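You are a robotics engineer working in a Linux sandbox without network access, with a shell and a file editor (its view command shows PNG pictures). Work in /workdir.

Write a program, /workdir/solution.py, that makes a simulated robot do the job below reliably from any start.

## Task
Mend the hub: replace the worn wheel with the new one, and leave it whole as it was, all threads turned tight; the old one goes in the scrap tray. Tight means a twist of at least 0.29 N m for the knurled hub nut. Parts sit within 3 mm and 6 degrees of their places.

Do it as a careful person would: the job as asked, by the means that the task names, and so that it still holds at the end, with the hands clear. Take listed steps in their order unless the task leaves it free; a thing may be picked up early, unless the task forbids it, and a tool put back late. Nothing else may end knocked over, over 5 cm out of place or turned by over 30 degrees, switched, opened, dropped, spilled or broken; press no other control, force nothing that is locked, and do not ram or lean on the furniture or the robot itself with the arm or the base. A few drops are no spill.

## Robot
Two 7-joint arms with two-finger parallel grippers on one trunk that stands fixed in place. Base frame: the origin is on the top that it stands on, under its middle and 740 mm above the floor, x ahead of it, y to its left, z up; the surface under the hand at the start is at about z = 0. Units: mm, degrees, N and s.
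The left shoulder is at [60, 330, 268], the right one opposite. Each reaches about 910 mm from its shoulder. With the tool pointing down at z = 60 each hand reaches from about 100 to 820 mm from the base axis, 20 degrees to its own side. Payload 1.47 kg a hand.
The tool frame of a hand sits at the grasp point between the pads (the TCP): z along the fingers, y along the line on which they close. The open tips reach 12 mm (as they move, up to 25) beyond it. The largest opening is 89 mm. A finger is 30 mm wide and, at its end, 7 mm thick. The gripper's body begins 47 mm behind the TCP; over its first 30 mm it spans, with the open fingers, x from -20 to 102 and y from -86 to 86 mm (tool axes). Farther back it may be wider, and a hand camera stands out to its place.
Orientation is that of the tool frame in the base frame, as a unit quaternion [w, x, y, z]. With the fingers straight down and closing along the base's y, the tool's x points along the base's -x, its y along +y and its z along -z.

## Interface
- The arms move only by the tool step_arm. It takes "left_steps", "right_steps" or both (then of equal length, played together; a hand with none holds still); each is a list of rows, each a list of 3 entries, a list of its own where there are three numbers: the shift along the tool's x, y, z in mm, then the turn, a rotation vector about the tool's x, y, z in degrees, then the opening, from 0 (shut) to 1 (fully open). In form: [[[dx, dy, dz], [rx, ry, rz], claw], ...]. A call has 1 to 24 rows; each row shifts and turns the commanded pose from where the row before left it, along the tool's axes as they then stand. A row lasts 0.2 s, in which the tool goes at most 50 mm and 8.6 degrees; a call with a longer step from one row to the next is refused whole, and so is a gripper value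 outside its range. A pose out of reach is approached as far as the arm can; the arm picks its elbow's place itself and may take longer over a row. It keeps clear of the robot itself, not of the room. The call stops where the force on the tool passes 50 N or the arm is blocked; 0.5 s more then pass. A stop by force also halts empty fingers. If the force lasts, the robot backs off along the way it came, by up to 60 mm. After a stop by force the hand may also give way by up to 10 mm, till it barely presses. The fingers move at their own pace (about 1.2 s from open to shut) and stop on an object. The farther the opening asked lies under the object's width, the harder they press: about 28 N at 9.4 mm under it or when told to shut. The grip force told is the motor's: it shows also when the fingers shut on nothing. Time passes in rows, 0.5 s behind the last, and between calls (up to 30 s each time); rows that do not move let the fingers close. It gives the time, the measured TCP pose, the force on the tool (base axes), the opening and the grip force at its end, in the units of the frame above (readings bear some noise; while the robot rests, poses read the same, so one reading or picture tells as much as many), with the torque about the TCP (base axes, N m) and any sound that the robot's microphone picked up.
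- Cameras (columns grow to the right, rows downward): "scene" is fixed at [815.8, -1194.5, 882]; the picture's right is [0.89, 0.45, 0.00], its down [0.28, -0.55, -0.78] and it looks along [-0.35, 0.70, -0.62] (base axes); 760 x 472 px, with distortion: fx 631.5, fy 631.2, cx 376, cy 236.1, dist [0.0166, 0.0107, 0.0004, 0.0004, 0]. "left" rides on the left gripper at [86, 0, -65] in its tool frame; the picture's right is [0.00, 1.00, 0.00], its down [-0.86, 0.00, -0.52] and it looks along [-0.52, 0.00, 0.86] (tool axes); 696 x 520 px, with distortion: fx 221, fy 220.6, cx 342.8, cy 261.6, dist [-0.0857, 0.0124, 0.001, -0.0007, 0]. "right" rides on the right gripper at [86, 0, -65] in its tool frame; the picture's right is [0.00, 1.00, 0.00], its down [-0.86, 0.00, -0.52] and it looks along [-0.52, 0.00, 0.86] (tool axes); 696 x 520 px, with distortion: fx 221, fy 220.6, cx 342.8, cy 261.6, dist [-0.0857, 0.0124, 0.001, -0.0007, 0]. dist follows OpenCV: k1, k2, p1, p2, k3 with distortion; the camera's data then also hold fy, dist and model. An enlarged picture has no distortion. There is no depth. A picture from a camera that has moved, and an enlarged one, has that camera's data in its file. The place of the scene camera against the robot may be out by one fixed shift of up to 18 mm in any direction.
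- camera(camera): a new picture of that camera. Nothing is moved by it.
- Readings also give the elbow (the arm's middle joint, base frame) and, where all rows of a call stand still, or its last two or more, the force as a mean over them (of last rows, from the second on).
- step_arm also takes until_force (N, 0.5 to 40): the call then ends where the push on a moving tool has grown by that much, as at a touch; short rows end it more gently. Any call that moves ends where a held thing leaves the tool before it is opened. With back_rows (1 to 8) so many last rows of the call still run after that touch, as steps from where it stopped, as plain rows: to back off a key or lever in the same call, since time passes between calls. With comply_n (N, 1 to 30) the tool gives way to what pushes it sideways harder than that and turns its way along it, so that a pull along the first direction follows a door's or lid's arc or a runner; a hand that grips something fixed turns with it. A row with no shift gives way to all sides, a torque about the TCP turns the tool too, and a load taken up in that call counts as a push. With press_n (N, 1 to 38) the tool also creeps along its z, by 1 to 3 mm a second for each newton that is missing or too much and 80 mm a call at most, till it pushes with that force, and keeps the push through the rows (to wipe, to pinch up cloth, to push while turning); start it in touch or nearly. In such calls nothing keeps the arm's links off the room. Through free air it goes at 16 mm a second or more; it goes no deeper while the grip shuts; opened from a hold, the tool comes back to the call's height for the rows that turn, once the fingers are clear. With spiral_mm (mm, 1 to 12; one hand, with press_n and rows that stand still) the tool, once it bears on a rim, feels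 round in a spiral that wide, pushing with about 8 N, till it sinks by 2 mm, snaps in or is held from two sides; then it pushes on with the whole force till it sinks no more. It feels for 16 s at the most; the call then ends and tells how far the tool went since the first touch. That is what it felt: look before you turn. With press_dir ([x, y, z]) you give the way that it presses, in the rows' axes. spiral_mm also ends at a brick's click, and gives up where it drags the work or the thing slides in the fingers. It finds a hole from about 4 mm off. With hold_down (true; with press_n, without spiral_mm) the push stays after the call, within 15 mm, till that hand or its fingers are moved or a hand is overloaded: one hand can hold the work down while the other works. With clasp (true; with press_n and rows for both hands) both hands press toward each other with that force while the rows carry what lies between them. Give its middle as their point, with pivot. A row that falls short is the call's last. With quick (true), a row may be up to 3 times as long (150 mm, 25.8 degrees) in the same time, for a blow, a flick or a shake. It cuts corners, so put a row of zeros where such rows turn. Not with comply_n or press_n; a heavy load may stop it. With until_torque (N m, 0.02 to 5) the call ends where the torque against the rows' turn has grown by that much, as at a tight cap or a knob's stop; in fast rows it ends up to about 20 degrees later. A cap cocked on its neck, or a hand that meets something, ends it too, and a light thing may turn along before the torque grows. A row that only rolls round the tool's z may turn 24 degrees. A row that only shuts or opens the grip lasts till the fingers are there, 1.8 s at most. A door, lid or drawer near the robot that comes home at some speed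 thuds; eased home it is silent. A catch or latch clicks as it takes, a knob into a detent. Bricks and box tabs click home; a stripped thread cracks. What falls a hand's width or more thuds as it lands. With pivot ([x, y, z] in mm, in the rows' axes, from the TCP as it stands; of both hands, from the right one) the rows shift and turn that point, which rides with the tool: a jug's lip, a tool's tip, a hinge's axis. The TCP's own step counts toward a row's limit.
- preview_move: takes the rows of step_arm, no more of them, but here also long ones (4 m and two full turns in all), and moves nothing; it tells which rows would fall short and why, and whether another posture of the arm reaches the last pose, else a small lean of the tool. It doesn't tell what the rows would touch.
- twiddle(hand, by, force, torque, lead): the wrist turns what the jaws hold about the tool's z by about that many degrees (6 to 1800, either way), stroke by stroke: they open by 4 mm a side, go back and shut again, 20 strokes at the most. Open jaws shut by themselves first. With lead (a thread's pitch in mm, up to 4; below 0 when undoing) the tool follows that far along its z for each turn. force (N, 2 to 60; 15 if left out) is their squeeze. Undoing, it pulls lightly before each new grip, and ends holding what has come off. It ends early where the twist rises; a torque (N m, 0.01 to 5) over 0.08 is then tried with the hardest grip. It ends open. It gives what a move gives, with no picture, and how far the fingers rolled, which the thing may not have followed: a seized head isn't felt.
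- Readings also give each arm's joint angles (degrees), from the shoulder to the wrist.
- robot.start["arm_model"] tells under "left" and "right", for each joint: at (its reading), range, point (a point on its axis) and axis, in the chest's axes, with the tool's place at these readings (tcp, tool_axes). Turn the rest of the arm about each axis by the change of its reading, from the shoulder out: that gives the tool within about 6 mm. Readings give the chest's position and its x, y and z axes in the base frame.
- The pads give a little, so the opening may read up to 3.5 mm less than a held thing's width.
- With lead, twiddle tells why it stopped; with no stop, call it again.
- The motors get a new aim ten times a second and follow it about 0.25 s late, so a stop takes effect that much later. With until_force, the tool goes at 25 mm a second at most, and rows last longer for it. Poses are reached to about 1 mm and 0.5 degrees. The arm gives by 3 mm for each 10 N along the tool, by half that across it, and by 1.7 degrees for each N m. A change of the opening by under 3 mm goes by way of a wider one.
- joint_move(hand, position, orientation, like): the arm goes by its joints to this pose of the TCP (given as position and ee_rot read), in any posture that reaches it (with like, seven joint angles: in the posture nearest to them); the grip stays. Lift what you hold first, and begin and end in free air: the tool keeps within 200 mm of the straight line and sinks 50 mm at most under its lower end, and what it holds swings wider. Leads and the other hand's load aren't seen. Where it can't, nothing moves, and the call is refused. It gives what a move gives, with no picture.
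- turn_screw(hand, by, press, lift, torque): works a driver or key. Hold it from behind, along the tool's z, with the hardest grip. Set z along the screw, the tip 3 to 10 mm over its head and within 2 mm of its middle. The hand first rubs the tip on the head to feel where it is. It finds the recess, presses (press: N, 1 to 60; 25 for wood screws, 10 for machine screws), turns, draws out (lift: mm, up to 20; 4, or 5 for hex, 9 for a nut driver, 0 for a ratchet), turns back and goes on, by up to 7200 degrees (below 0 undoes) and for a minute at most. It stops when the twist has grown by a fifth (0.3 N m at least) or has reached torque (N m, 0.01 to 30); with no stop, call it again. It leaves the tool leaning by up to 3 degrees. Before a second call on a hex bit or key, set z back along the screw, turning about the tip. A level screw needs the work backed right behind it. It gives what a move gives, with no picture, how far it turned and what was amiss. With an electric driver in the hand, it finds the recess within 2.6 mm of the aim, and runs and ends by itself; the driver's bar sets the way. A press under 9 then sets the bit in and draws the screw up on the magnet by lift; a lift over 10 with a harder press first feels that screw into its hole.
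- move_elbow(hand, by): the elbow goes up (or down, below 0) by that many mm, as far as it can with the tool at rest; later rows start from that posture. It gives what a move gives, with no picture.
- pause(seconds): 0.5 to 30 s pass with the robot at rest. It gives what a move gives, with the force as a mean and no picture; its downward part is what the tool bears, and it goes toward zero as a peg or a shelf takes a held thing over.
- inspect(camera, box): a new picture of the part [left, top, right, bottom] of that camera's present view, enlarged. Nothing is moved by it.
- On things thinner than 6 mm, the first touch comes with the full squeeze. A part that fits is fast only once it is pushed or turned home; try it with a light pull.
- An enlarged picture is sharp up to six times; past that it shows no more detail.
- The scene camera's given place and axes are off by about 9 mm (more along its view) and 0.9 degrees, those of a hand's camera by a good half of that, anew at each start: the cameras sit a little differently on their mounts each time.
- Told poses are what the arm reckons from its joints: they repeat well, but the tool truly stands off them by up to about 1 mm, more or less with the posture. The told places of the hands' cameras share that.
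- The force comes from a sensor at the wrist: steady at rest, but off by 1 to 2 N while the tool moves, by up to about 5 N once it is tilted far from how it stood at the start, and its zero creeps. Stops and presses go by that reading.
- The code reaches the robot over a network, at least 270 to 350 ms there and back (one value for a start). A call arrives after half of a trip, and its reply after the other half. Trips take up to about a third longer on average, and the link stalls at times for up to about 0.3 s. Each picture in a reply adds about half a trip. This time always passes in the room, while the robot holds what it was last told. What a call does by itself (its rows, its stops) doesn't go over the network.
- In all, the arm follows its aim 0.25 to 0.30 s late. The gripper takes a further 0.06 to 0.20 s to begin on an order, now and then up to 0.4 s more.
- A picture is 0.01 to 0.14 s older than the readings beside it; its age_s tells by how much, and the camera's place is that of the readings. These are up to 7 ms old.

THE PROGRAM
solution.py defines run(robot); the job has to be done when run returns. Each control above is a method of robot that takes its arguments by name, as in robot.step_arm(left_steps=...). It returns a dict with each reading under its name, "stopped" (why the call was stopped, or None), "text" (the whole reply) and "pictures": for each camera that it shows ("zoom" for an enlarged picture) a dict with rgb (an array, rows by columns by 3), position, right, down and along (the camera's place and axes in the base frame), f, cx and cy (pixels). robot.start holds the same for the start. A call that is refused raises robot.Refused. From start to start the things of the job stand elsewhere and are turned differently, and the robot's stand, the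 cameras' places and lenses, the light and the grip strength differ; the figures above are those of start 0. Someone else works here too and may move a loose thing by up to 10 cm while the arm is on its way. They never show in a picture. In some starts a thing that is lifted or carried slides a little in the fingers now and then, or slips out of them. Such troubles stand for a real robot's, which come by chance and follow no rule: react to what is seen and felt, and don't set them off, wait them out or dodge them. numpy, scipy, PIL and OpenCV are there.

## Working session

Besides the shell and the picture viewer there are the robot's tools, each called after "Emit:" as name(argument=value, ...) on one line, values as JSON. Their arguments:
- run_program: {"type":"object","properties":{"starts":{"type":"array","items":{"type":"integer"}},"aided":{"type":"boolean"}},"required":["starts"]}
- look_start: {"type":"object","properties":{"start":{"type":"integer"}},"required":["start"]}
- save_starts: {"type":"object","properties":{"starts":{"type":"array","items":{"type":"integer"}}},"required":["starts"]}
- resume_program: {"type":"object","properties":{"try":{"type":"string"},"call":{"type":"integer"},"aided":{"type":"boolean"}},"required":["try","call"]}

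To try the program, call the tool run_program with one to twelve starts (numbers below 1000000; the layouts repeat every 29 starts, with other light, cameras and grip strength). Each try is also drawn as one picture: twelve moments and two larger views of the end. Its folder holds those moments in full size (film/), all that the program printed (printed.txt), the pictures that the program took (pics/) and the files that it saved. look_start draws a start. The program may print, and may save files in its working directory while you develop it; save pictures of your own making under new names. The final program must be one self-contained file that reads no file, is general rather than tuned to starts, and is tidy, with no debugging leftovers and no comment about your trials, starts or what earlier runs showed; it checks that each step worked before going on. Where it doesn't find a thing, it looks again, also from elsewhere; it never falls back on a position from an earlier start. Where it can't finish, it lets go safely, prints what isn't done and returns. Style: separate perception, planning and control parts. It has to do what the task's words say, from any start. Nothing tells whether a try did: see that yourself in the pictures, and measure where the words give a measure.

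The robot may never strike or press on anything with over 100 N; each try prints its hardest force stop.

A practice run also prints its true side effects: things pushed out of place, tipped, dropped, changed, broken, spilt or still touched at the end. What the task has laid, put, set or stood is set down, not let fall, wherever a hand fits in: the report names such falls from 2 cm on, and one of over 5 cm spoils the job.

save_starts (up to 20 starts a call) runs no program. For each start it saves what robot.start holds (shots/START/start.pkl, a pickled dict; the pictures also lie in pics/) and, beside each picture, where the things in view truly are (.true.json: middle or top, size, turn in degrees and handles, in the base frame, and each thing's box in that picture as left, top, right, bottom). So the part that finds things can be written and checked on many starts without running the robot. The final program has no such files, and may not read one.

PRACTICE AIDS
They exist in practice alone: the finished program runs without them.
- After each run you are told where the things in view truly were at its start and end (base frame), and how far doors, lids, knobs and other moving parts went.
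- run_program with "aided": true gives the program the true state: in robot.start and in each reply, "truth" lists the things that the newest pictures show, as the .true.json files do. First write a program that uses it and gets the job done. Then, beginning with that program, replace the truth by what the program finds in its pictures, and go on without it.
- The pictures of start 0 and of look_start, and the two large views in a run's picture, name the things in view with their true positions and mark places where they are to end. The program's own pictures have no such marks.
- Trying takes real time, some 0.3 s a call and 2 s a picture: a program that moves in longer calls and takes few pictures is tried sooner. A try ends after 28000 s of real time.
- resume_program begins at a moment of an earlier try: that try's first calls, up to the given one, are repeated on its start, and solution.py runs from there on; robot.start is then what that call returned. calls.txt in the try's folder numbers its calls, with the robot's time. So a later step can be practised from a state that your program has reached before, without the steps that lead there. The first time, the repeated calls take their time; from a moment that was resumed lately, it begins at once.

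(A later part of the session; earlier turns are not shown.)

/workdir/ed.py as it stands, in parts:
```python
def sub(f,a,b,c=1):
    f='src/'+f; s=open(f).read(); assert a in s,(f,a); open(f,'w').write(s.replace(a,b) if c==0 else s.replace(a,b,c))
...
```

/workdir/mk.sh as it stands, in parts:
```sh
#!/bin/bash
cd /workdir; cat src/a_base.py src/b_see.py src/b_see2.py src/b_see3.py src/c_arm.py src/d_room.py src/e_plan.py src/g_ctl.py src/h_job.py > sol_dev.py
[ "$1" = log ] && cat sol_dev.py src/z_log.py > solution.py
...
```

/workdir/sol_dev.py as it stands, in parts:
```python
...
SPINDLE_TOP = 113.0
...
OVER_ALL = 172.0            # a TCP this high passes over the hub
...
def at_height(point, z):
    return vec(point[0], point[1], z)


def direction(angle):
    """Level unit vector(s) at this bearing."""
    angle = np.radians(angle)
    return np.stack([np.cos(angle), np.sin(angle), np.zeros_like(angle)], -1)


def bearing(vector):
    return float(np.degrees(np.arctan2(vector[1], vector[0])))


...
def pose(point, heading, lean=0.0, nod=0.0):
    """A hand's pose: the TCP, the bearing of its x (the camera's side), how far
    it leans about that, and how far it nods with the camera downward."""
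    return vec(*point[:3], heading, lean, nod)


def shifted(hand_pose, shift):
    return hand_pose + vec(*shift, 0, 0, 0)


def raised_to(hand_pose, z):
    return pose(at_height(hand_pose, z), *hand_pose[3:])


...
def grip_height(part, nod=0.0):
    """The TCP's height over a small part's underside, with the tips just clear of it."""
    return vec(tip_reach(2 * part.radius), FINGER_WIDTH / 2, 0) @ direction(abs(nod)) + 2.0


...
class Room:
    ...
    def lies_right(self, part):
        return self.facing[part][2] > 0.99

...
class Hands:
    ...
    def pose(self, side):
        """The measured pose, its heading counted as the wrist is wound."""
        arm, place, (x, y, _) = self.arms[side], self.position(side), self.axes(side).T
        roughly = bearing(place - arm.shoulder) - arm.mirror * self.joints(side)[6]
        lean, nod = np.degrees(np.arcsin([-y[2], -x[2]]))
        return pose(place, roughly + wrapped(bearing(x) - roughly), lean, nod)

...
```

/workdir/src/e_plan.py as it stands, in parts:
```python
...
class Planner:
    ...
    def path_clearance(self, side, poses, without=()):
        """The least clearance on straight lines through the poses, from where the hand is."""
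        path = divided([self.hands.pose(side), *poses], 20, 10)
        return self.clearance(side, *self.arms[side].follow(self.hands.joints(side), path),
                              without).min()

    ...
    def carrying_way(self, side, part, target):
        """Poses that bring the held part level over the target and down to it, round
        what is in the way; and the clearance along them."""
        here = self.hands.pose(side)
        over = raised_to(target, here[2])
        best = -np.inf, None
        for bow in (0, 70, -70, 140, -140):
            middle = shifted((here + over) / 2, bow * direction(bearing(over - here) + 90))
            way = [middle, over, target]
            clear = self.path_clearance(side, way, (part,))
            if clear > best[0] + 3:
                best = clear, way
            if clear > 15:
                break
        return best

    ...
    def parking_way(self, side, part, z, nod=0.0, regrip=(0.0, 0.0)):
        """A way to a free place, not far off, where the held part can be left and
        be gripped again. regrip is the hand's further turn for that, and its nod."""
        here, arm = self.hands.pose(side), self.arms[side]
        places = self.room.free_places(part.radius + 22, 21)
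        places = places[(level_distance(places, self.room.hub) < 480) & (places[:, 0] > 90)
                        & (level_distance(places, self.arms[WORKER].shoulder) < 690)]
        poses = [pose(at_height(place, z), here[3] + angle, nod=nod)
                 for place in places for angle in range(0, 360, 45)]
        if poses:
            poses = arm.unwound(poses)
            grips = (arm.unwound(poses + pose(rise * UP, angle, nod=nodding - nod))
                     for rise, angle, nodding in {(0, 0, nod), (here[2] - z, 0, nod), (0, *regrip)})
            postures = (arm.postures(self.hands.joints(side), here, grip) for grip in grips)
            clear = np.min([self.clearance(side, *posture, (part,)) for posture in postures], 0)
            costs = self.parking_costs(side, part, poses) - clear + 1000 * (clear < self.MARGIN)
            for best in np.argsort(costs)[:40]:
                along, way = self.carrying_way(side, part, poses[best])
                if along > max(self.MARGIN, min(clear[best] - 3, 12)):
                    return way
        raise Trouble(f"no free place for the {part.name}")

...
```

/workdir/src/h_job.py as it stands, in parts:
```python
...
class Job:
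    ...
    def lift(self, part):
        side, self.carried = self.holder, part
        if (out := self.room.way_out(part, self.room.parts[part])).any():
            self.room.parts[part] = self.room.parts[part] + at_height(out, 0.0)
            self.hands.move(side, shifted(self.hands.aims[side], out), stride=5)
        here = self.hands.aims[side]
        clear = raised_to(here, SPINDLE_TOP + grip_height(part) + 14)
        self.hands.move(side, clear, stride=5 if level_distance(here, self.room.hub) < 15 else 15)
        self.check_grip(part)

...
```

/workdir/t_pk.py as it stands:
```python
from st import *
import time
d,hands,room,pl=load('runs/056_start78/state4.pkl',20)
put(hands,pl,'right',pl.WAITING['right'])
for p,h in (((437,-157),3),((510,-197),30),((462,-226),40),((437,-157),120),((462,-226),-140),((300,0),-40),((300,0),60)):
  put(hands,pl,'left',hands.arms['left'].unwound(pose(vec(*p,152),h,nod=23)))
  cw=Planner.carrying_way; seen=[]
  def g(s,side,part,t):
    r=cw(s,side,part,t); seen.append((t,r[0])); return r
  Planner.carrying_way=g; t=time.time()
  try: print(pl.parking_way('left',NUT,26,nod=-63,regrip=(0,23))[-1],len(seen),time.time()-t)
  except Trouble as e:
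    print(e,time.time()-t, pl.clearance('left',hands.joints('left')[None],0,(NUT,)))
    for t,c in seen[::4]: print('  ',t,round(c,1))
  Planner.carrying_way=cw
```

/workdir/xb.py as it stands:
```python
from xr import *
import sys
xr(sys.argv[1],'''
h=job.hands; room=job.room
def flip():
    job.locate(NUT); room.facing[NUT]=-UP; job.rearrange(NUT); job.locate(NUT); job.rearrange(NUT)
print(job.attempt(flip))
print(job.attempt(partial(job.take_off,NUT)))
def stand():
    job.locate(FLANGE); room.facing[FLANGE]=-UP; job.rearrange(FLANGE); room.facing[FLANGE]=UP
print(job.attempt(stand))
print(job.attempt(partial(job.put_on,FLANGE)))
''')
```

```bash
cd /workdir && python3 - <<'E'
from ed import *
sub('e_plan.py','''        """Poses that bring the held part level over the target and down to it, round
        what is in the way; and the clearance along them."""
        here = self.hands.pose(side)
        over = raised_to(target, here[2])
''','''        """Poses that bring the held part over the target, round what is in the way and
        with the hand upright, and then down to it; and the clearance along them."""
        here = self.hands.pose(side)
        over = pose(at_height(target, here[2]), target[3])
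''')
sub('e_plan.py','''            middle = shifted((here + over) / 2, bow * direction(bearing(over - here) + 90))
            way = [middle, over, target]
''','''            middle = shifted((here + over) / 2, bow * direction(bearing(over - here) + 90))
            way = [pose(middle, middle[3]), over, raised_to(target, here[2]), target]
''')
sub('h_job.py','''        clear = raised_to(here, SPINDLE_TOP + grip_height(part) + 14)
''','''        z = SPINDLE_TOP + grip_height(part) + 14 if self.room.lies_right(part) else OVER_ALL
        clear = raised_to(here, z)
''')
E
./mk.sh; sed -i 's/vec(\*p,152)/vec(*p,172)/' t_pk.py; python3 t_pk.py
```

```text
[102. 137.  26.   3.   0. -63.] 10 1.310002088546753
no free place for the hub nut 5.066877841949463 [-6.4]
   [ 438. -241.   26.   30.    0.  -63.] -119.0
   [ 522. -178.   26.  -15.    0.  -63.] -111.3
   [ 501. -199.   26. -150.    0.  -63.] -598.3
   [ 165. -241.   26. -195.    0.  -63.] -145.5
   [ 438. -241.   26. -150.    0.  -63.] -185.6
   [ 186. -304.   26. -195.    0.  -63.] -1966.0
   [ 186. -325.   26. -150.    0.  -63.] -104.9
   [ 438. -241.   26.  -60.    0.  -63.] -113.6
   [ 522. -178.   26.   30.    0.  -63.] -384.1
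   [ 165. -325.   26. -195.    0.  -63.] -455.2
[102. 137.  26.  -5.   0. -63.] 9 1.3356292247772217
[144.  74.  26. -15.   0. -63.] 6 0.8943531513214111
no free place for the hub nut 5.661171913146973 [2.7]
   [ 144.  179.   26. -140.    0.  -63.] -65.1
   [ 123.  137.   26. -140.    0.  -63.] -49.2
   [ 102.  158.   26. -140.    0.  -63.] -42.2
   [ 123.   74.   26. -230.    0.  -63.] -15.1
   [ 102.  179.   26. -140.    0.  -63.] -47.5
   [ 123. -199.   26.   -5.    0.  -63.] -65.7
   [ 102. -178.   26.   -5.    0.  -63.] -46.1
   [ 102.   95.   26. -140.    0.  -63.] -22.6
   [ 123.  116.   26. -140.    0.  -63.] -24.2
   [ 144.  116.   26. -230.    0.  -63.] -25.7
[102. 158.  26.   5.   0. -63.] 1 0.2422034740447998
no free place for the hub nut 4.4735589027404785 [-29.]
   [123.  74.  26.  60.   0. -63.] -13.9
   [165.  95.  26.  60.   0. -63.] -16.7
   [ 102. -178.   26.   15.    0.  -63.] -64.1
   [ 186. -157.   26.  -30.    0.  -63.] -26.0
   [ 186. -241.   26.  -30.    0.  -63.] -48.5
   [ 144. -178.   26.   15.    0.  -63.] -68.2
   [ 144. -199.   26.  -30.    0.  -63.] -41.1
   [ 144. -178.   26.  -30.    0.  -63.] -31.8
   [ 102. -178.   26.  -30.    0.  -63.] -32.6
   [102.  95.  26. -30.   0. -63.] -42.3
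```

```bash
cd /workdir && python3 - <<'E'
from ed import *
sub('e_plan.py','''            for best in np.argsort(costs)[:40]:
                along, way = self.carrying_way(side, part, poses[best])
                if along > max(self.MARGIN, min(clear[best] - 3, 12)):
''','''            wanted = np.minimum(np.clip(clear - 3, self.MARGIN, 12),
                                self.path_clearance(side, [here], (part,)) - 1)
            for best in np.argsort(costs)[:40]:
                along, way = self.carrying_way(side, part, poses[best])
                if along > wanted[best]:
''')
E
./mk.sh; python3 t_pk.py | grep -v '^  '; python3 xb.py runs/049_start78/state205.pkl
```

```text
[102. 137.  26.   3.   0. -63.] 10 1.4137110710144043
no free place for the hub nut 5.256278991699219 [-6.4]
[102. 137.  26.  -5.   0. -63.] 9 1.3768479824066162
[144.  74.  26. -15.   0. -63.] 6 0.9285006523132324
no free place for the hub nut 5.868491172790527 [2.7]
[102. 158.  26.   5.   0. -63.] 1 0.24548554420471191
[123.  74.  26.  60.   0. -63.] 1 0.30451488494873047
```

Emit:
resume_program(try="049_start78", call=205, aided=true)

```text
start 78: the program ran to its end; ended at 682 s after 117 calls; force stops 0; side effects: none; picture: runs/057_start78/film.png
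truly, at the start (base frame, mm): new wheel middle [131.0, -76.0, 63.0], turned -58.0 degrees; outer flange middle [308.0, -202.0, 86.0], turned -45.0 degrees; keyed collar middle [308.0, -202.0, 98.0], turned -45.0 degrees; knurled hub nut middle [308.0, -202.0, 113.0], turned -45.0 degrees; worn wheel middle [308.0, -202.0, 73.0], turned -45.0 degrees; scrap top [520.0, -474.0, 4.0], turned -75.0 degrees; leaflet middle [445.0, 35.0, 133.0], turned -27.0 degrees; scrap tray middle [520.0, -474.0, 13.0], turned -75.0 degrees; wheel rest middle [131.0, -76.0, 33.0], turned -58.0 degrees
truly, at the end (base frame, mm): new wheel middle [307.0, -201.0, 73.0], turned -67.0 degrees; outer flange middle [308.0, -201.0, 86.0], turned -58.0 degrees; keyed collar middle [250.0, -53.0, 5.0], turned -6.0 degrees; knurled hub nut middle [102.0, 53.0, 10.0], turned -113.0 degrees; worn wheel middle [509.0, -471.0, 11.0], turned -46.0 degrees; scrap top [520.0, -475.0, 4.0], turned -75.0 degrees; wheel rest middle [131.0, -76.0, 33.0], turned -58.0 degrees; leaflet middle [445.0, 35.0, 133.0], turned -27.0 degrees; scrap tray middle [520.0, -475.0, 13.0], turned -75.0 degrees
True
Trouble: stopped in row 10 (left hand): the held thing left the tool; the commanded pose is now the measured one.
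True
True
True
```

```bash
cd /workdir && grep -E "^==|truth|!!|locate" runs/057_start78/log.txt | cut -c1-130 | head -90
```

```text
  -> locate hub nut [ 437.6 -157.1    0. ]
== rearrange hub nut
     truth knurled hub nut [436, -158, 153, 131, 0]
     truth knurled hub nut [119, 137, 163, 110, 71]
     truth knurled hub nut [122, 137, 41, 96, 86]
     truth knurled hub nut [122, 137, 29, 96, 86]
     truth knurled hub nut [122, 137, 24, 96, 86]
     truth knurled hub nut [120, 138, 24, 92, 90]
  -> locate hub nut [120.7 138.8   0. ]
== rearrange hub nut
     truth knurled hub nut [120, 138, 158, 92, 90]
     truth knurled hub nut [124, 53, 41, 137, 90]
     truth knurled hub nut [124, 53, 30, 137, 90]
     truth knurled hub nut [124, 53, 23, 137, 90]
== take_off hub nut
  -> locate hub nut [123.9  52.8   0. ]
== rearrange hub nut
     truth knurled hub nut [124, 53, 158, 137, 90]
     truth knurled hub nut [439, -156, 42, -178, 90]
     truth knurled hub nut [439, -156, 29, -178, 90]
     truth knurled hub nut [439, -156, 23, -178, 90]
  -> locate hub nut [ 439.1 -156.3    0. ]
== rearrange hub nut
     truth knurled hub nut [439, -156, 157, -178, 90]
     truth knurled hub nut [123, 55, 39, 136, 90]
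     truth knurled hub nut [123, 54, 27, 136, 90]
     truth knurled hub nut [123, 54, 24, 136, 90]
     truth knurled hub nut [120, 58, 24, 136, 90]
  -> locate hub nut [119.6  57.4   0. ]
== rearrange hub nut
     truth knurled hub nut [161, 94, 10, 161, 0]
  !! rearrange hub nut stopped in row 10 (left hand): the held thing left the tool; the commanded pose is now the measured one
  !! take_off hub nut stopped in row 10 (left hand): the held thing left the tool; the commanded pose is now the measured one
== let_go 
== take_off hub nut
  !! find_standing hub nut the hub nut doesn't stand there
  -> locate hub nut [160.7  94.    0. ]
     truth knurled hub nut [160, 94, 135, 157, 0]
     truth knurled hub nut [102, 52, 28, -113, 1]
     truth knurled hub nut [102, 52, 16, -113, 1]
     truth knurled hub nut [102, 53, 10, -113, 0]
  -> locate outer flange [ 269.2 -325.3    0. ]
== rearrange outer flange
     truth outer flange [270, -325, 154, -90, 0]
     truth outer flange [480, -197, 25, -45, 0]
     truth outer flange [480, -198, 12, -45, 0]
     truth outer flange [480, -198, 7, -45, 0]
== put_on outer flange
  -> locate outer flange [ 480.2 -197.5    0. ]
     truth outer flange [480, -198, 133, -45, 0]
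     truth outer flange [308, -202, 134, -58, 0]
     truth outer flange [308, -201, 123, -58, 1]
     truth outer flange [308, -202, 87, -58, 0]
  -> locate outer flange [ 307.6 -201.1   79. ]
```

```bash
cd /workdir && ls src && wc -l src/* && cat src/e_plan.py
```

```text
a_base.py
b_see.py
b_see2.py
b_see3.py
c_arm.py
d_room.py
e_plan.py
g_ctl.py
h_job.py
z_log.py
  179 src/a_base.py
  203 src/b_see.py
  195 src/b_see2.py
   32 src/b_see3.py
  122 src/c_arm.py
   93 src/d_room.py
  273 src/e_plan.py
  293 src/g_ctl.py
  609 src/h_job.py
   54 src/z_log.py
 2053 total

@dataclass(frozen=True)
class Clasp:
    """A way for a wheel between both hands: its stations from where it lies to
    where it is set down, and each arm's joints at them."""
    merit: float
    stations: np.ndarray
    joints: dict


class Planner:
    """Chooses poses and ways that keep the arms clear of the room and of each other."""

    MARGIN = 5.0        # the least clearance that is accepted
    AMPLE = 25.0        # more than this is no better
    WAITING = {"left": pose(vec(270, 40, 400), -50), "right": pose(vec(300, -500, 400), -35)}
    TURNED_AWAY = pose(vec(-210, -720, 420), -125)  # the helper, its shoulder out of the way

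    def __init__(self, room, hands):
        self.room, self.hands, self.arms = room, hands, hands.arms

    def both_reach(self, places):
        """Which of the places lie in the open and within reach of both hands."""
        reaches = [level_distance(places, arm.shoulder) for arm in self.arms.values()]
        return (self.room.gaps(places) > 40) & (np.maximum(*reaches) < 800)

    def waiting_pose(self, side, work):
        """Where this hand keeps out of the way of the other one's work at a place."""
        in_the_way = side == HELPER and level_distance(work, self.arms[side].shoulder) < 240
        return self.TURNED_AWAY if in_the_way else self.WAITING[side]

    def own_clearance(self, side, joints, without=(), shut=False):
        """For each posture, the room left to things and, counted alike, to the arm's limits."""
        arm = self.arms[side]
        centres, radii = arm.spheres(joints, shut)
        gaps = self.room.gaps(centres, without)
        for column in (self.arms[name].shoulder for name in SIDES):
            gaps[:, 6:] = np.minimum(gaps[:, 6:], gap_to_post(centres[:, 6:], column, 55, 310))
        gaps[:, :-6] = np.minimum(gaps[:, :-6], centres[:, :-6, 2] + 5)     # all but the fingers
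        return np.minimum((gaps - radii).min(1), arm.play(joints))

    def mutual_clearance(self, joints, links_margin=0):
        (left, radii), (right, _) = (self.arms[side].spheres(joints[side]) for side in SIDES)
        radii[:-len(Arm.PALM + 2 * Arm.OPEN_FINGER)] += links_margin
        squares = (np.sum(left ** 2, -1)[:, :, None] + np.sum(right ** 2, -1)[:, None]
                   - 2 * left @ right.swapaxes(1, 2))
        return (np.sqrt(squares) - radii[:, None] - radii).min((1, 2))

    def clearance(self, side, joints, misses=0.0, without=(), other=None):
        """As own_clearance, with the other arm in this posture or else where it is now."""
        other = self.hands.joints(OTHER[side])[None] if other is None else other
        room = np.minimum(self.own_clearance(side, joints, without),
                          self.mutual_clearance({side: joints, OTHER[side]: other}))
        return np.minimum(room, self.AMPLE) - 100 * (np.asarray(misses) > 1)

    def path_clearance(self, side, poses, without=()):
        """The least clearance on straight lines through the poses, from where the hand is."""
        path = divided([self.hands.pose(side), *poses], 20, 10)
        return self.clearance(side, *self.arms[side].follow(self.hands.joints(side), path),
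                              without).min()

    def route(self, side, goal):
        """Postures to swing through to the goal's: itself, or one other before it."""
        start = self.hands.joints(side)
        shares = np.linspace(0, 1, 24)[:, None, None]

        def least(a, b):
            joints = (a + shares * (b - a)).reshape(-1, 7)
            return self.clearance(side, joints).reshape(len(shares), -1).min(0)

        wanted = self.clearance(side, np.array([start, goal])).min() - 3
        if least(start[None], goal[None])[0] >= wanted:
            return [goal]
        places = np.mgrid[150:451:75, -480:321:80, 220:421:100].reshape(3, -1).T
        detours, misses = self.arms[side].upright(
            np.array([pose(place, bearing(place - self.arms[side].shoulder)) for place in places]))
        detours = np.vstack([np.c_[detours[misses < 1, :6], np.full(sum(misses < 1), roll)]
                             for roll in (start[6], (start[6] + goal[6]) / 2, goal[6])])
        clear = np.minimum(least(start[None], detours), least(detours, goal[None]))
        length = np.linalg.norm(detours - start, axis=1) + np.linalg.norm(detours - goal, axis=1)
        best = np.argmax(np.minimum(clear, wanted) - length / 100)
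        if clear[best] < min(wanted, 1):
            raise Trouble(f"no clear way for the {side} arm")
        return [detours[best], goal]

    def poses_round(self, side, target, headings, nod=0.0, aside=0.0, out=0.0, **options):
        """Poses at these headings, with the target that far toward the camera;
        and the least clearance at each and on the way out and up from it."""
        top = at_height(target + out, max(target[2], OVER_ALL))
        way = [target, *np.linspace(target + out, top, 3)]
        poses = np.array([pose(point - aside * direction(heading), heading, nod=nod)
                          for point in way for heading in headings])
        clear = self.clearance(side, *self.arms[side].upright(poses), **options)
        return poses[:len(headings)], clear.reshape(len(way), -1).min(0)

    def best_pose(self, side, target, heading, aside=0.0, step=5.0, **options):
        """Of the poses round the target, a clear one few steps off the wanted heading."""
        turns = wrapped(np.arange(0, 360, step))
        poses, clear = self.poses_round(side, target, heading + turns, aside=aside, **options)
        best = np.argmax(np.minimum(clear, 15) + 9 * np.minimum(clear, 0) - abs(turns) / 20)
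        if clear[best] < -Arm.PADDING:
            raise Trouble(f"no room for the {side} hand there")
        return self.arms[side].unwound(poses[best])

    def room_at(self, part, place, side, nod=0.0, aside=0.0):
        """The most clearance that a hand can have at a small part there, or over a wheel."""
        z = OVER_ALL if part in WHEELS else place[2] + grip_height(part, nod)
        waiting, _ = self.arms[OTHER[side]].upright(self.waiting_pose(OTHER[side], place)[None])
        out, stack = self.room.way_out(part, place), self.room.stack_at(place)
        facing = self.room.facing[part]
        headings = bearing(facing) + np.arange(0, 360, 15 if facing[2] else 90)
        _, clear = self.poses_round(side, at_height(place, z), headings, nod, aside, out,
                                    without=[part, *stack], other=waiting)
        return clear.max()

    def is_cramped(self, part, place):
        """Whether a small part lies on the bench where no upright hand gets at it."""
        return part in SMALL_PARTS and place[2] < 5 and (
            level_distance(place, self.arms[HELPER].shoulder) < 160
            or all(self.room_at(part, place, side) < 2 for side in SIDES))

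    def tilted_grip(self, part, place):
        """The hand, its nod and the part's offset toward its camera that give most room."""
        asides = (-8, -4) if self.room.facing[part][2] > 0 else (0, -8)
        tilts = [*product((FULL_NOD, 12, 0), asides), (-18, 0)]
        return max(((side, *tilt) for side in SIDES for tilt in tilts),
                   key=lambda grip: min(self.room_at(part, place, *grip), 8))

    def hand_for(self, part, place):
        """The hand to see to the part there: the worker, unless only the helper has room."""
        if self.is_cramped(part, place):
            return self.tilted_grip(part, place)[0]
        return max(SIDES, key=lambda side: min(self.room_at(part, place, side), 2))

    def stroke(self, side):
        """The lowest and highest headings to which the hand can roll where it is."""
        here, ends = self.hands.pose(side), []
        for way in (-1, 1):
            path = here + np.outer(way * np.arange(0, 340, 5), pose(np.zeros(3), 1))
            joints, misses = self.arms[side].follow(self.hands.joints(side), path)
            clear = self.clearance(side, joints, misses, SMALL_PARTS) > 12
            clear[:4] = clear[4]
            ends.append(path[max(np.argmin(np.r_[clear, False]) - 1, 0), 3])
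        return ends

    def carrying_way(self, side, part, target):
        """Poses that bring the held part over the target, round what is in the way and
        with the hand upright, and then down to it; and the clearance along them."""
        here = self.hands.pose(side)
        over = pose(at_height(target, here[2]), target[3])
        best = -np.inf, None
        for bow in (0, 70, -70, 140, -140):
            middle = shifted((here + over) / 2, bow * direction(bearing(over - here) + 90))
            way = [pose(middle, middle[3]), over, raised_to(target, here[2]), target]
            clear = self.path_clearance(side, way, (part,))
            if clear > best[0] + 3:
                best = clear, way
            if clear > 15:
                break
        return best

    def parking_costs(self, side, part, poses):
        """What speaks against leaving the held part at each pose: a long way, one that passes
        over other things, the edge of the worker's reach, the robot's body, and the wheel's way."""
        here, room = self.hands.pose(side), self.room
        passed = np.linspace(here, poses, 12)[..., :3] * [1, 1, 0]
        over_things = (room.gaps(passed, (part,)) < part.radius) & (
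            level_distance(passed, room.hub) > HUB_SHAPE[0][0] + part.radius + 1)
        reach = level_distance(poses, self.arms[WORKER].shoulder)
        return (level_distance(poses, here) / 30 + abs(poses[:, 3] - here[3]) / 30
                + 8 * over_things.any(0) + np.maximum(abs(reach - 450) - 140, 0) / 6
                + np.maximum(230 - np.hypot(*poses.T[:2]), 0) / 12
                + np.maximum(270 - level_distance(poses, self.arms[HELPER].shoulder), 0) / 8
                + 12 * (level_distance(poses, room.tray.place) < 250))

    def parking_way(self, side, part, z, nod=0.0, regrip=(0.0, 0.0)):
        """A way to a free place, not far off, where the held part can be left and
        be gripped again. regrip is the hand's further turn for that, and its nod."""
        here, arm = self.hands.pose(side), self.arms[side]
        places = self.room.free_places(part.radius + 22, 21)
        places = places[(level_distance(places, self.room.hub) < 480) & (places[:, 0] > 90)
                        & (level_distance(places, self.arms[WORKER].shoulder) < 690)]
        poses = [pose(at_height(place, z), here[3] + angle, nod=nod)
                 for place in places for angle in range(0, 360, 45)]
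        if poses:
            poses = arm.unwound(poses)
            grips = (arm.unwound(poses + pose(rise * UP, angle, nod=nodding - nod))
                     for rise, angle, nodding in {(0, 0, nod), (here[2] - z, 0, nod), (0, *regrip)})
            postures = (arm.postures(self.hands.joints(side), here, grip) for grip in grips)
            clear = np.min([self.clearance(side, *posture, (part,)) for posture in postures], 0)
            costs = self.parking_costs(side, part, poses) - clear + 1000 * (clear < self.MARGIN)
            wanted = np.minimum(np.clip(clear - 3, self.MARGIN, 12),
                                self.path_clearance(side, [here], (part,)) - 1)
            for best in np.argsort(costs)[:40]:
                along, way = self.carrying_way(side, part, poses[best])
                if along > wanted[best]:
                    return way
        raise Trouble(f"no free place for the {part.name}")

    def clasp_clearances(self, stations, swivel, without):
        """The clearances and joints along many ways at once, each a column of stations.
        The elbows' swivel is that at the end of the way, from where the joints are traced back."""
        pairs = np.array([[clasp_poses(station, 3.0) for station in row] for row in stations])
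        joints, clear = {}, []
        for side, poses in zip(SIDES, np.moveaxis(pairs, 2, 0)):
            arm = self.arms[side]
            passed = [arm.upright(poses[-1], swivel)]
            for later, earlier in zip(poses[::-1], poses[-2::-1]):
                passed.insert(0, arm.postures(passed[0][0], later, earlier, steps=3))
            joints[side], misses = map(np.concatenate, zip(*passed))
            shut = poses[0, 0, 4] > 0
            clear.append(self.own_clearance(side, joints[side], without, shut) - 100 * (misses > 1))
        clear = np.minimum.reduce([*clear, self.mutual_clearance(joints, links_margin=3) - 14])
        shape = stations.shape[:2]
        return clear.reshape(shape), {side: joints[side].reshape(*shape, 7) for side in SIDES}

    def place_in_tray(self, angle, lean):
        """Where a wheel clasped at this bearing leaves the fingers most room, and how much."""
        cradle = [(93, 56), (93, -56)]
        tips = [(91 + 27 * np.tan(np.radians(lean)), y) for y in (15, -15)] if lean else cradle
        tray = self.room.tray
        corners = np.vstack([tips, -np.array(cradle)]) @ turn(UP * (angle - tray.angle))[:2, :2].T
        high = np.maximum(corners.max(0), WORN_WHEEL.radius)
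        low = np.minimum(corners.min(0), -WORN_WHEEL.radius)
        place = tray.place + turn(UP * tray.angle) @ vec(*-(low + high) / 2, TRAY_FLOOR)
        return place, np.min(np.array(TRAY_SIZE) - 6 - (high - low)) / 2

    def clasp_ends(self, wheel, lean):
        """The stations, all round, at which the wheel can be set down where it belongs,
        and the room that the fingers have there."""
        bearings = self.room.tray.angle + np.arange(0, 360, 4.0)
        ends = [self.place_in_tray(angle, lean) if wheel is WORN_WHEEL
                else (self.room.seat_of(wheel), np.inf) for angle in bearings]
        places, slack = zip(*ends)
        return np.array([pose(*end, lean) for end in zip(places, bearings)]), np.array(slack)

    def clasps_with(self, wheel, bow, swivel, lean, cost):
        """The clear ways with this bow of the path, swivel of the elbows and last lean."""
        without = (wheel, "tray")
        shares = np.r_[0, np.linspace(0, 1, 8), 1][:, None]
        ends, slack = self.clasp_ends(wheel, lean)
        starts = np.array([pose(self.room.parts[wheel], end[3], min(lean, 15)) for end in ends])
        sideways = pose(direction(bearing(ends[0] - starts[0]) + 90), 0)
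        stations = np.array([starts + share * (ends - starts + 4 * bow * (1 - share) * sideways)
                             for share in shares])
        stations[1:-1, :, 2] = WHEEL_CARRIED_AT
        if self.room.gap_round(wheel, stations[1:-1, 0, :3], without) < self.MARGIN:
            return
        table, joints = self.clasp_clearances(stations, swivel, without)
        table[-1] = np.minimum(table[-1], 2.5 * slack)
        rows, count = np.arange(len(shares)), len(ends)
        for swing in range(-30, 31, 2):
            cells = np.round(np.arange(count) + swing * shares).astype(int) % count
            clear = np.take_along_axis(table, cells, 1).min(0)
            merit = np.minimum(clear, 15) - abs(swing) / 6 - cost
            merit += ndimage.uniform_filter1d(np.clip(clear, 0, 25), 9, mode="wrap") / 16
            best = np.argmax(merit)
            if clear[best] > 0:
                chosen = rows, cells[:, best]
                yield Clasp(merit[best], stations[chosen],
                            {side: joints[side][chosen] for side in SIDES})

    def clasps(self, wheel):
        """Different ways for both hands to carry the wheel to where it belongs, the best first."""
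        found, distinct = [], []
        for bow, swivel, lean in product((0, 40, -40), (0, -25, 25, -55), (0, 15, 22, 29, 35, 41)):
            cost = abs(bow) / 20 + abs(swivel) / 18 + lean / (12 if wheel is WORN_WHEEL else 2)
            if all(clasp.merit < 13 - cost for clasp in found):
                found += self.clasps_with(wheel, bow, swivel, lean, cost)
        for clasp in sorted(found, key=lambda clasp: -clasp.merit):
            if all(abs(wrapped(clasp.stations - other.stations)).max() > 14 for other in distinct):
                distinct.append(clasp)
        return distinct
```

```bash
cd /workdir && cat src/g_ctl.py
```

```text
# =============================================================================
# Control
# =============================================================================

class Hands:
    """Moves the hands and keeps the newest readings."""

    ROWS_PER_CALL = 24

    def __init__(self, robot):
        self.robot = robot
        self.readings = dict(robot.start)
        self.claws = dict.fromkeys(SIDES, 1.0)
        self.arms = {side: Arm(side, robot.start) for side in SIDES}
        self.aims, self.aimed_axes = {}, {}
        for side in SIDES:
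            self.start_afresh(side)

    def position(self, side):
        return np.array(self.readings[f"{side}_position"], float)

    def axes(self, side):
        return Rotation.from_quat(self.readings[f"{side}_ee_rot"], scalar_first=True).as_matrix()

    def pose(self, side):
        """The measured pose, its heading counted as the wrist is wound."""
        arm, place, (x, y, _) = self.arms[side], self.position(side), self.axes(side).T
        roughly = bearing(place - arm.shoulder) - arm.mirror * self.joints(side)[6]
        lean, nod = np.degrees(np.arcsin([-y[2], -x[2]]))
        return pose(place, roughly + wrapped(bearing(x) - roughly), lean, nod)

    def joints(self, side):
        return np.array(self.readings[f"{side}_joint angles"], float)

    def width(self, side):
        return self.readings[f"{side}_gripper_width"]

    def force(self, side):
        return np.array(self.readings[f"{side}_ft_force"], float)

    def twist(self, side):
        """The torque on the tool about the upright."""
        return self.readings[f"{side}_wrist_torque"][2]

    def note(self, reply):
        self.readings.update(reply)
        for side in SIDES:
            if f"{side}_mean force" in reply:
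                self.readings[f"{side}_ft_force"] = reply[f"{side}_mean force"]
        return reply

    def start_afresh(self, side):
        """Reckon the next move from where the hand is, not from where it was sent."""
        self.aims[side], self.aimed_axes[side] = self.pose(side), self.axes(side)

    def rows(self, side, path):
        """The path as steps along and about the tool's own axes."""
        rows, place, axes = [], self.aims[side][:3], self.aimed_axes[side]
        for target in path:
            shift = (target[:3] - place) @ axes
            twist = Rotation.from_matrix(axes.T @ tool_axes(target)).as_rotvec(degrees=True)
            rows.append([shift.round(4).tolist(), twist.round(4).tolist(), self.claws[side]])
            place, axes = target[:3], tool_axes(target)
        return rows

    def play(self, paths, **options):
        """Send the hands along finely divided paths. True if a touch or twist
        that was asked for ended the move; any other stop is trouble."""
        length = max(map(len, paths.values()))
        for first in range(0, length, self.ROWS_PER_CALL):
            steps = {}
            strains = {side: self.aims[side] - self.pose(side) for side in paths}
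            for side, path in paths.items():
                part = path[first:first + self.ROWS_PER_CALL]
                steps[f"{side}_steps"] = self.rows(side, part)
                self.aims[side], self.aimed_axes[side] = part[-1], tool_axes(part[-1])
            reply = self.note(self.robot.step_arm(**steps, **options))
            if reply["stopped"] or "comply_n" in options:
                for side in paths:
                    self.start_afresh(side)
            if "out of reach" in reply["text"]:
                for side in paths:
                    self.aims[side] = self.pose(side) + strains[side]
                    self.aimed_axes[side] = tool_axes(self.aims[side])
                raise OutOfReach("a pose was out of reach")
            if reply["stopped"]:
                if not options.keys() & {"until_force", "until_torque"}:
                    raise Trouble(reply["stopped"])
                return True
        return False

    def move(self, side, *poses, stride=30.0, turning=8.0, settle=0, **options):
        """Go straight through the poses, by at most stride and turning in each row."""
        path = divided([self.aims[side], *poses], stride, turning)
        return self.play({side: path + path[-1:] * settle}, **options)

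    def continued(self, pairs):
        """The hands' present aims and then these pairs, with no jump in their headings."""
        pairs = np.array([[self.aims[side] for side in SIDES], *pairs])
        pairs[..., 3] = np.unwrap(pairs[..., 3], axis=0, period=360)
        return list(pairs)

    def both_can_reach(self, pairs):
        """Whether the robot itself expects to get through these pairs of poses."""
        paths = (divided(self.continued(pairs), stride, 45) for stride in range(10, 500, 5))
        path = np.array(next(path for path in paths if len(path) <= self.ROWS_PER_CALL))
        steps = {f"{side}_steps": self.rows(side, path[:, i]) for i, side in enumerate(SIDES)}
        return "fall short" not in self.robot.preview_move(**steps)["text"]

    def move_both(self, *pairs, stride=20.0, settle=0, **options):
        """As move, for pairs of poses; each hand turns the short way."""
        path = divided(self.continued(pairs), stride, 6.0)
        path = np.array(path + path[-1:] * settle)
        return self.play({side: path[:, i] for i, side in enumerate(SIDES)}, **options)

    def swing(self, side, joints):
        """Go by the joints to this posture."""
        place, axes, _, _ = self.arms[side].frames(joints[None])
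        try:
            reply = self.note(self.robot.joint_move(
                hand=side, position=place[0].tolist(), like=joints.tolist(),
                orientation=Rotation.from_matrix(axes[0]).as_quat(scalar_first=True).tolist()))
        except self.robot.Refused as refusal:
            raise Trouble(str(refusal)) from refusal
        self.start_afresh(side)
        if reply["stopped"]:
            raise Trouble(reply["stopped"])

    def open_to(self, side, opening):
        self.claws[side] = float(np.clip(opening / FULL_OPENING, 0, 1))
        self.play({side: [self.aims[side]]})


class Hold:
    """Both hands' hold on a wheel. It keeps their push on the rim steady, and
    makes up for the way in which the arms give under it."""

    PUSH = 18.0
    GIVE = 0.32         # of each arm, in mm for each newton of that push
    TURNING_GIVE = 2.0  # in degrees for each N m

    def __init__(self, hands, way, station):
        self.hands, self.way, self.station = hands, np.array(way), station
        self.gap = 3.0
        self.trim = np.zeros((2, 6))
        self.idle_forces = None

    def go(self, *stations, stride=2.5, **options):
        """Go through the stations. If an arm falls short, try the rest in small
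        steps, in which the arms can make room for each other."""
        self.station = stations[-1]
        pairs = np.array([clasp_poses(station, self.gap) + self.trim for station in stations])
        try:
            return self.hands.move_both(*pairs, stride=stride, settle=3, **options)
        except OutOfReach:
            reached = np.argmin(level_distance(pairs[:, 0], self.hands.position("left")))
            return self.hands.move_both(*pairs[reached:], stride=1.7, settle=3, **options)

    def way_to(self, place):
        """The stations of the planned way from where the hands are to over this place."""
        here, there = (np.argmin(level_distance(self.way, at)) for at in (self.station, place))
        return self.way[np.linspace(here, there, abs(there - here) + 1).round().astype(int)]

    def forces(self):
        return np.array([self.hands.force(side) - self.hands.axes(side) @ idle
                         for side, idle in zip(SIDES, self.idle_forces)])

    def push(self):
        left, right = self.forces() @ direction(self.station[3])
        return (left - right) / 2

    def weight(self):
        """What the hands bear; below zero where they press down."""
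        return -self.forces()[:, 2].sum()

    def errors(self):
        """How far each hand stands from where it would just touch a wheel at the station."""
        return [self.hands.position(side) for side in SIDES] - clasp_poses(self.station)[:, :3]

    def has_wheel(self, least_push=5.0):
        return self.idle_forces is not None and self.push() > least_push

    def steady(self, by_feel=(False, False, False)):
        """Correct the next move by what is measured now. Along the axes on which something
        else holds the wheel, go by the forces; along the others, by the hands' places.
        An upright hand also turns till both its fingers bear on the rim."""
        if not self.has_wheel():
            raise Trouble("the wheel isn't between the hands")
        apart = np.outer([1, -1], direction(self.station[3]))
        yielding = self.GIVE * (self.forces() - self.PUSH * apart + 1.5 * UP)
        errors = self.errors() - apart * np.sum(self.errors() * apart) / 2
        placing = self.GIVE * (self.push() - self.PUSH) * apart - 0.7 * errors
        self.trim[:, :3] += np.clip(np.where(by_feel, yielding, placing), -2.5, 2.5)
        twists = vec(*map(self.hands.twist, SIDES)) * [self.station[4] == 0, True]
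        self.trim[:, 3] += self.TURNING_GIVE * (twists - np.clip(twists, -0.1, 0.1))

    def take(self, station):
        """Come down on both sides of the wheel and close in on it."""
        self.gap = 6.0
        self.go(shifted(station, 22 * UP), stride=20)
        if self.go(station, stride=4, until_force=8):
            raise Trouble("the fingers met something at the wheel")
        self.idle_forces = [self.hands.force(side) @ self.hands.axes(side) for side in SIDES]
        for self.gap in (-2.0, -4.0, -6.5):
            self.go(station)
            if self.has_wheel():
                break
        for _ in range(4):
            self.steady(by_feel=(True, True, True))
            self.go(station)
        off = at_height(self.errors().mean(0), 0.0)
        self.station = shifted(station, off)
        self.trim[:, :3] -= off

    def lift(self):
        """Ease the wheel off what it sits on, and raise it."""
        for by in (3, 5, 8):
            self.go(shifted(self.station, by * UP), stride=1.7)
            self.steady(by_feel=(True, True, False))
        self.go(raised_to(self.station, WHEEL_CARRIED_AT), stride=6)
        self.steady()

    def carry(self, goal):
        way = self.way_to(goal)
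        for first in range(0, len(way), 2):
            self.go(*way[first:first + 2], stride=12)
            self.steady()

    def sink(self, goal):
        """Go down toward the goal in short steps till something takes the
        wheel's weight; how far above the goal that was."""
        for z in (SPINDLE_TOP - 4, *(goal[2] + np.arange(26, -5, -3))):
            if z < self.station[2]:
                self.go(raised_to(goal, z), stride=8 if self.station[2] - z > 4 else 1.6)
                if self.weight() < -1:
                    break
                self.steady()
        return self.station[2] + self.errors()[:, 2].mean() - goal[2]

    def set_down(self, goal, play):
        """Bring the wheel down to the goal, trying beside it by this play where it catches."""
        for aside in tries_round(1.2 * play, rings=2):
            target = shifted(goal, aside)
            self.go(raised_to(target, self.station[2]))
            if self.sink(target) < 2 + play:
                return
            self.go(shifted(self.station, 6 * UP))
        raise Trouble("the wheel doesn't go down to its place")

    def transfer(self, start, goal, play):
        """Move the wheel; if that fails with it still held, put it back."""
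        self.take(start)
        start = self.station
        try:
            self.lift()
            self.carry(goal)
            self.set_down(goal, play)
        except Trouble:
            if self.has_wheel():
                self.put_back(start)
            raise

    def put_back(self, start):
        """Return the wheel to where it lay or, failing that, lower it on to what is below."""
        try:
            self.find_station()
            self.lift()
            self.carry(start)
            self.set_down(start, 1.5)
        except Trouble:
            self.find_station()
            self.go(raised_to(self.station, 0.0), stride=4, until_force=6)

    def find_station(self):
        """Take the station from where the hands are, as after a move that was cut short."""
        left, right = map(self.hands.pose, SIDES)
        angle = self.station[3] + wrapped(bearing(left - right) - self.station[3])
        self.station = pose(self.station, angle, left[4] if self.station[4] else 0.0)
        self.station = shifted(self.station, self.errors().mean(0))

    def release(self):
        """Take the hands off the rim as they stand, and raise them together."""
        errors = self.errors()
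        self.station = shifted(self.station, errors.mean(0))
        self.trim[:, :3] = (errors - errors.mean(0)) * self.has_wheel()
        for self.gap in max(self.gap, 2.5) + np.arange(0, 16, 4):
            self.go(shifted(self.station, 0.5 * UP), stride=1.5)
            if not self.has_wheel(least_push=3.0):
                break
        self.go(shifted(self.station, 16 * UP), stride=4)
        self.go(raised_to(self.station, WHEEL_CARRIED_AT), stride=20)
```

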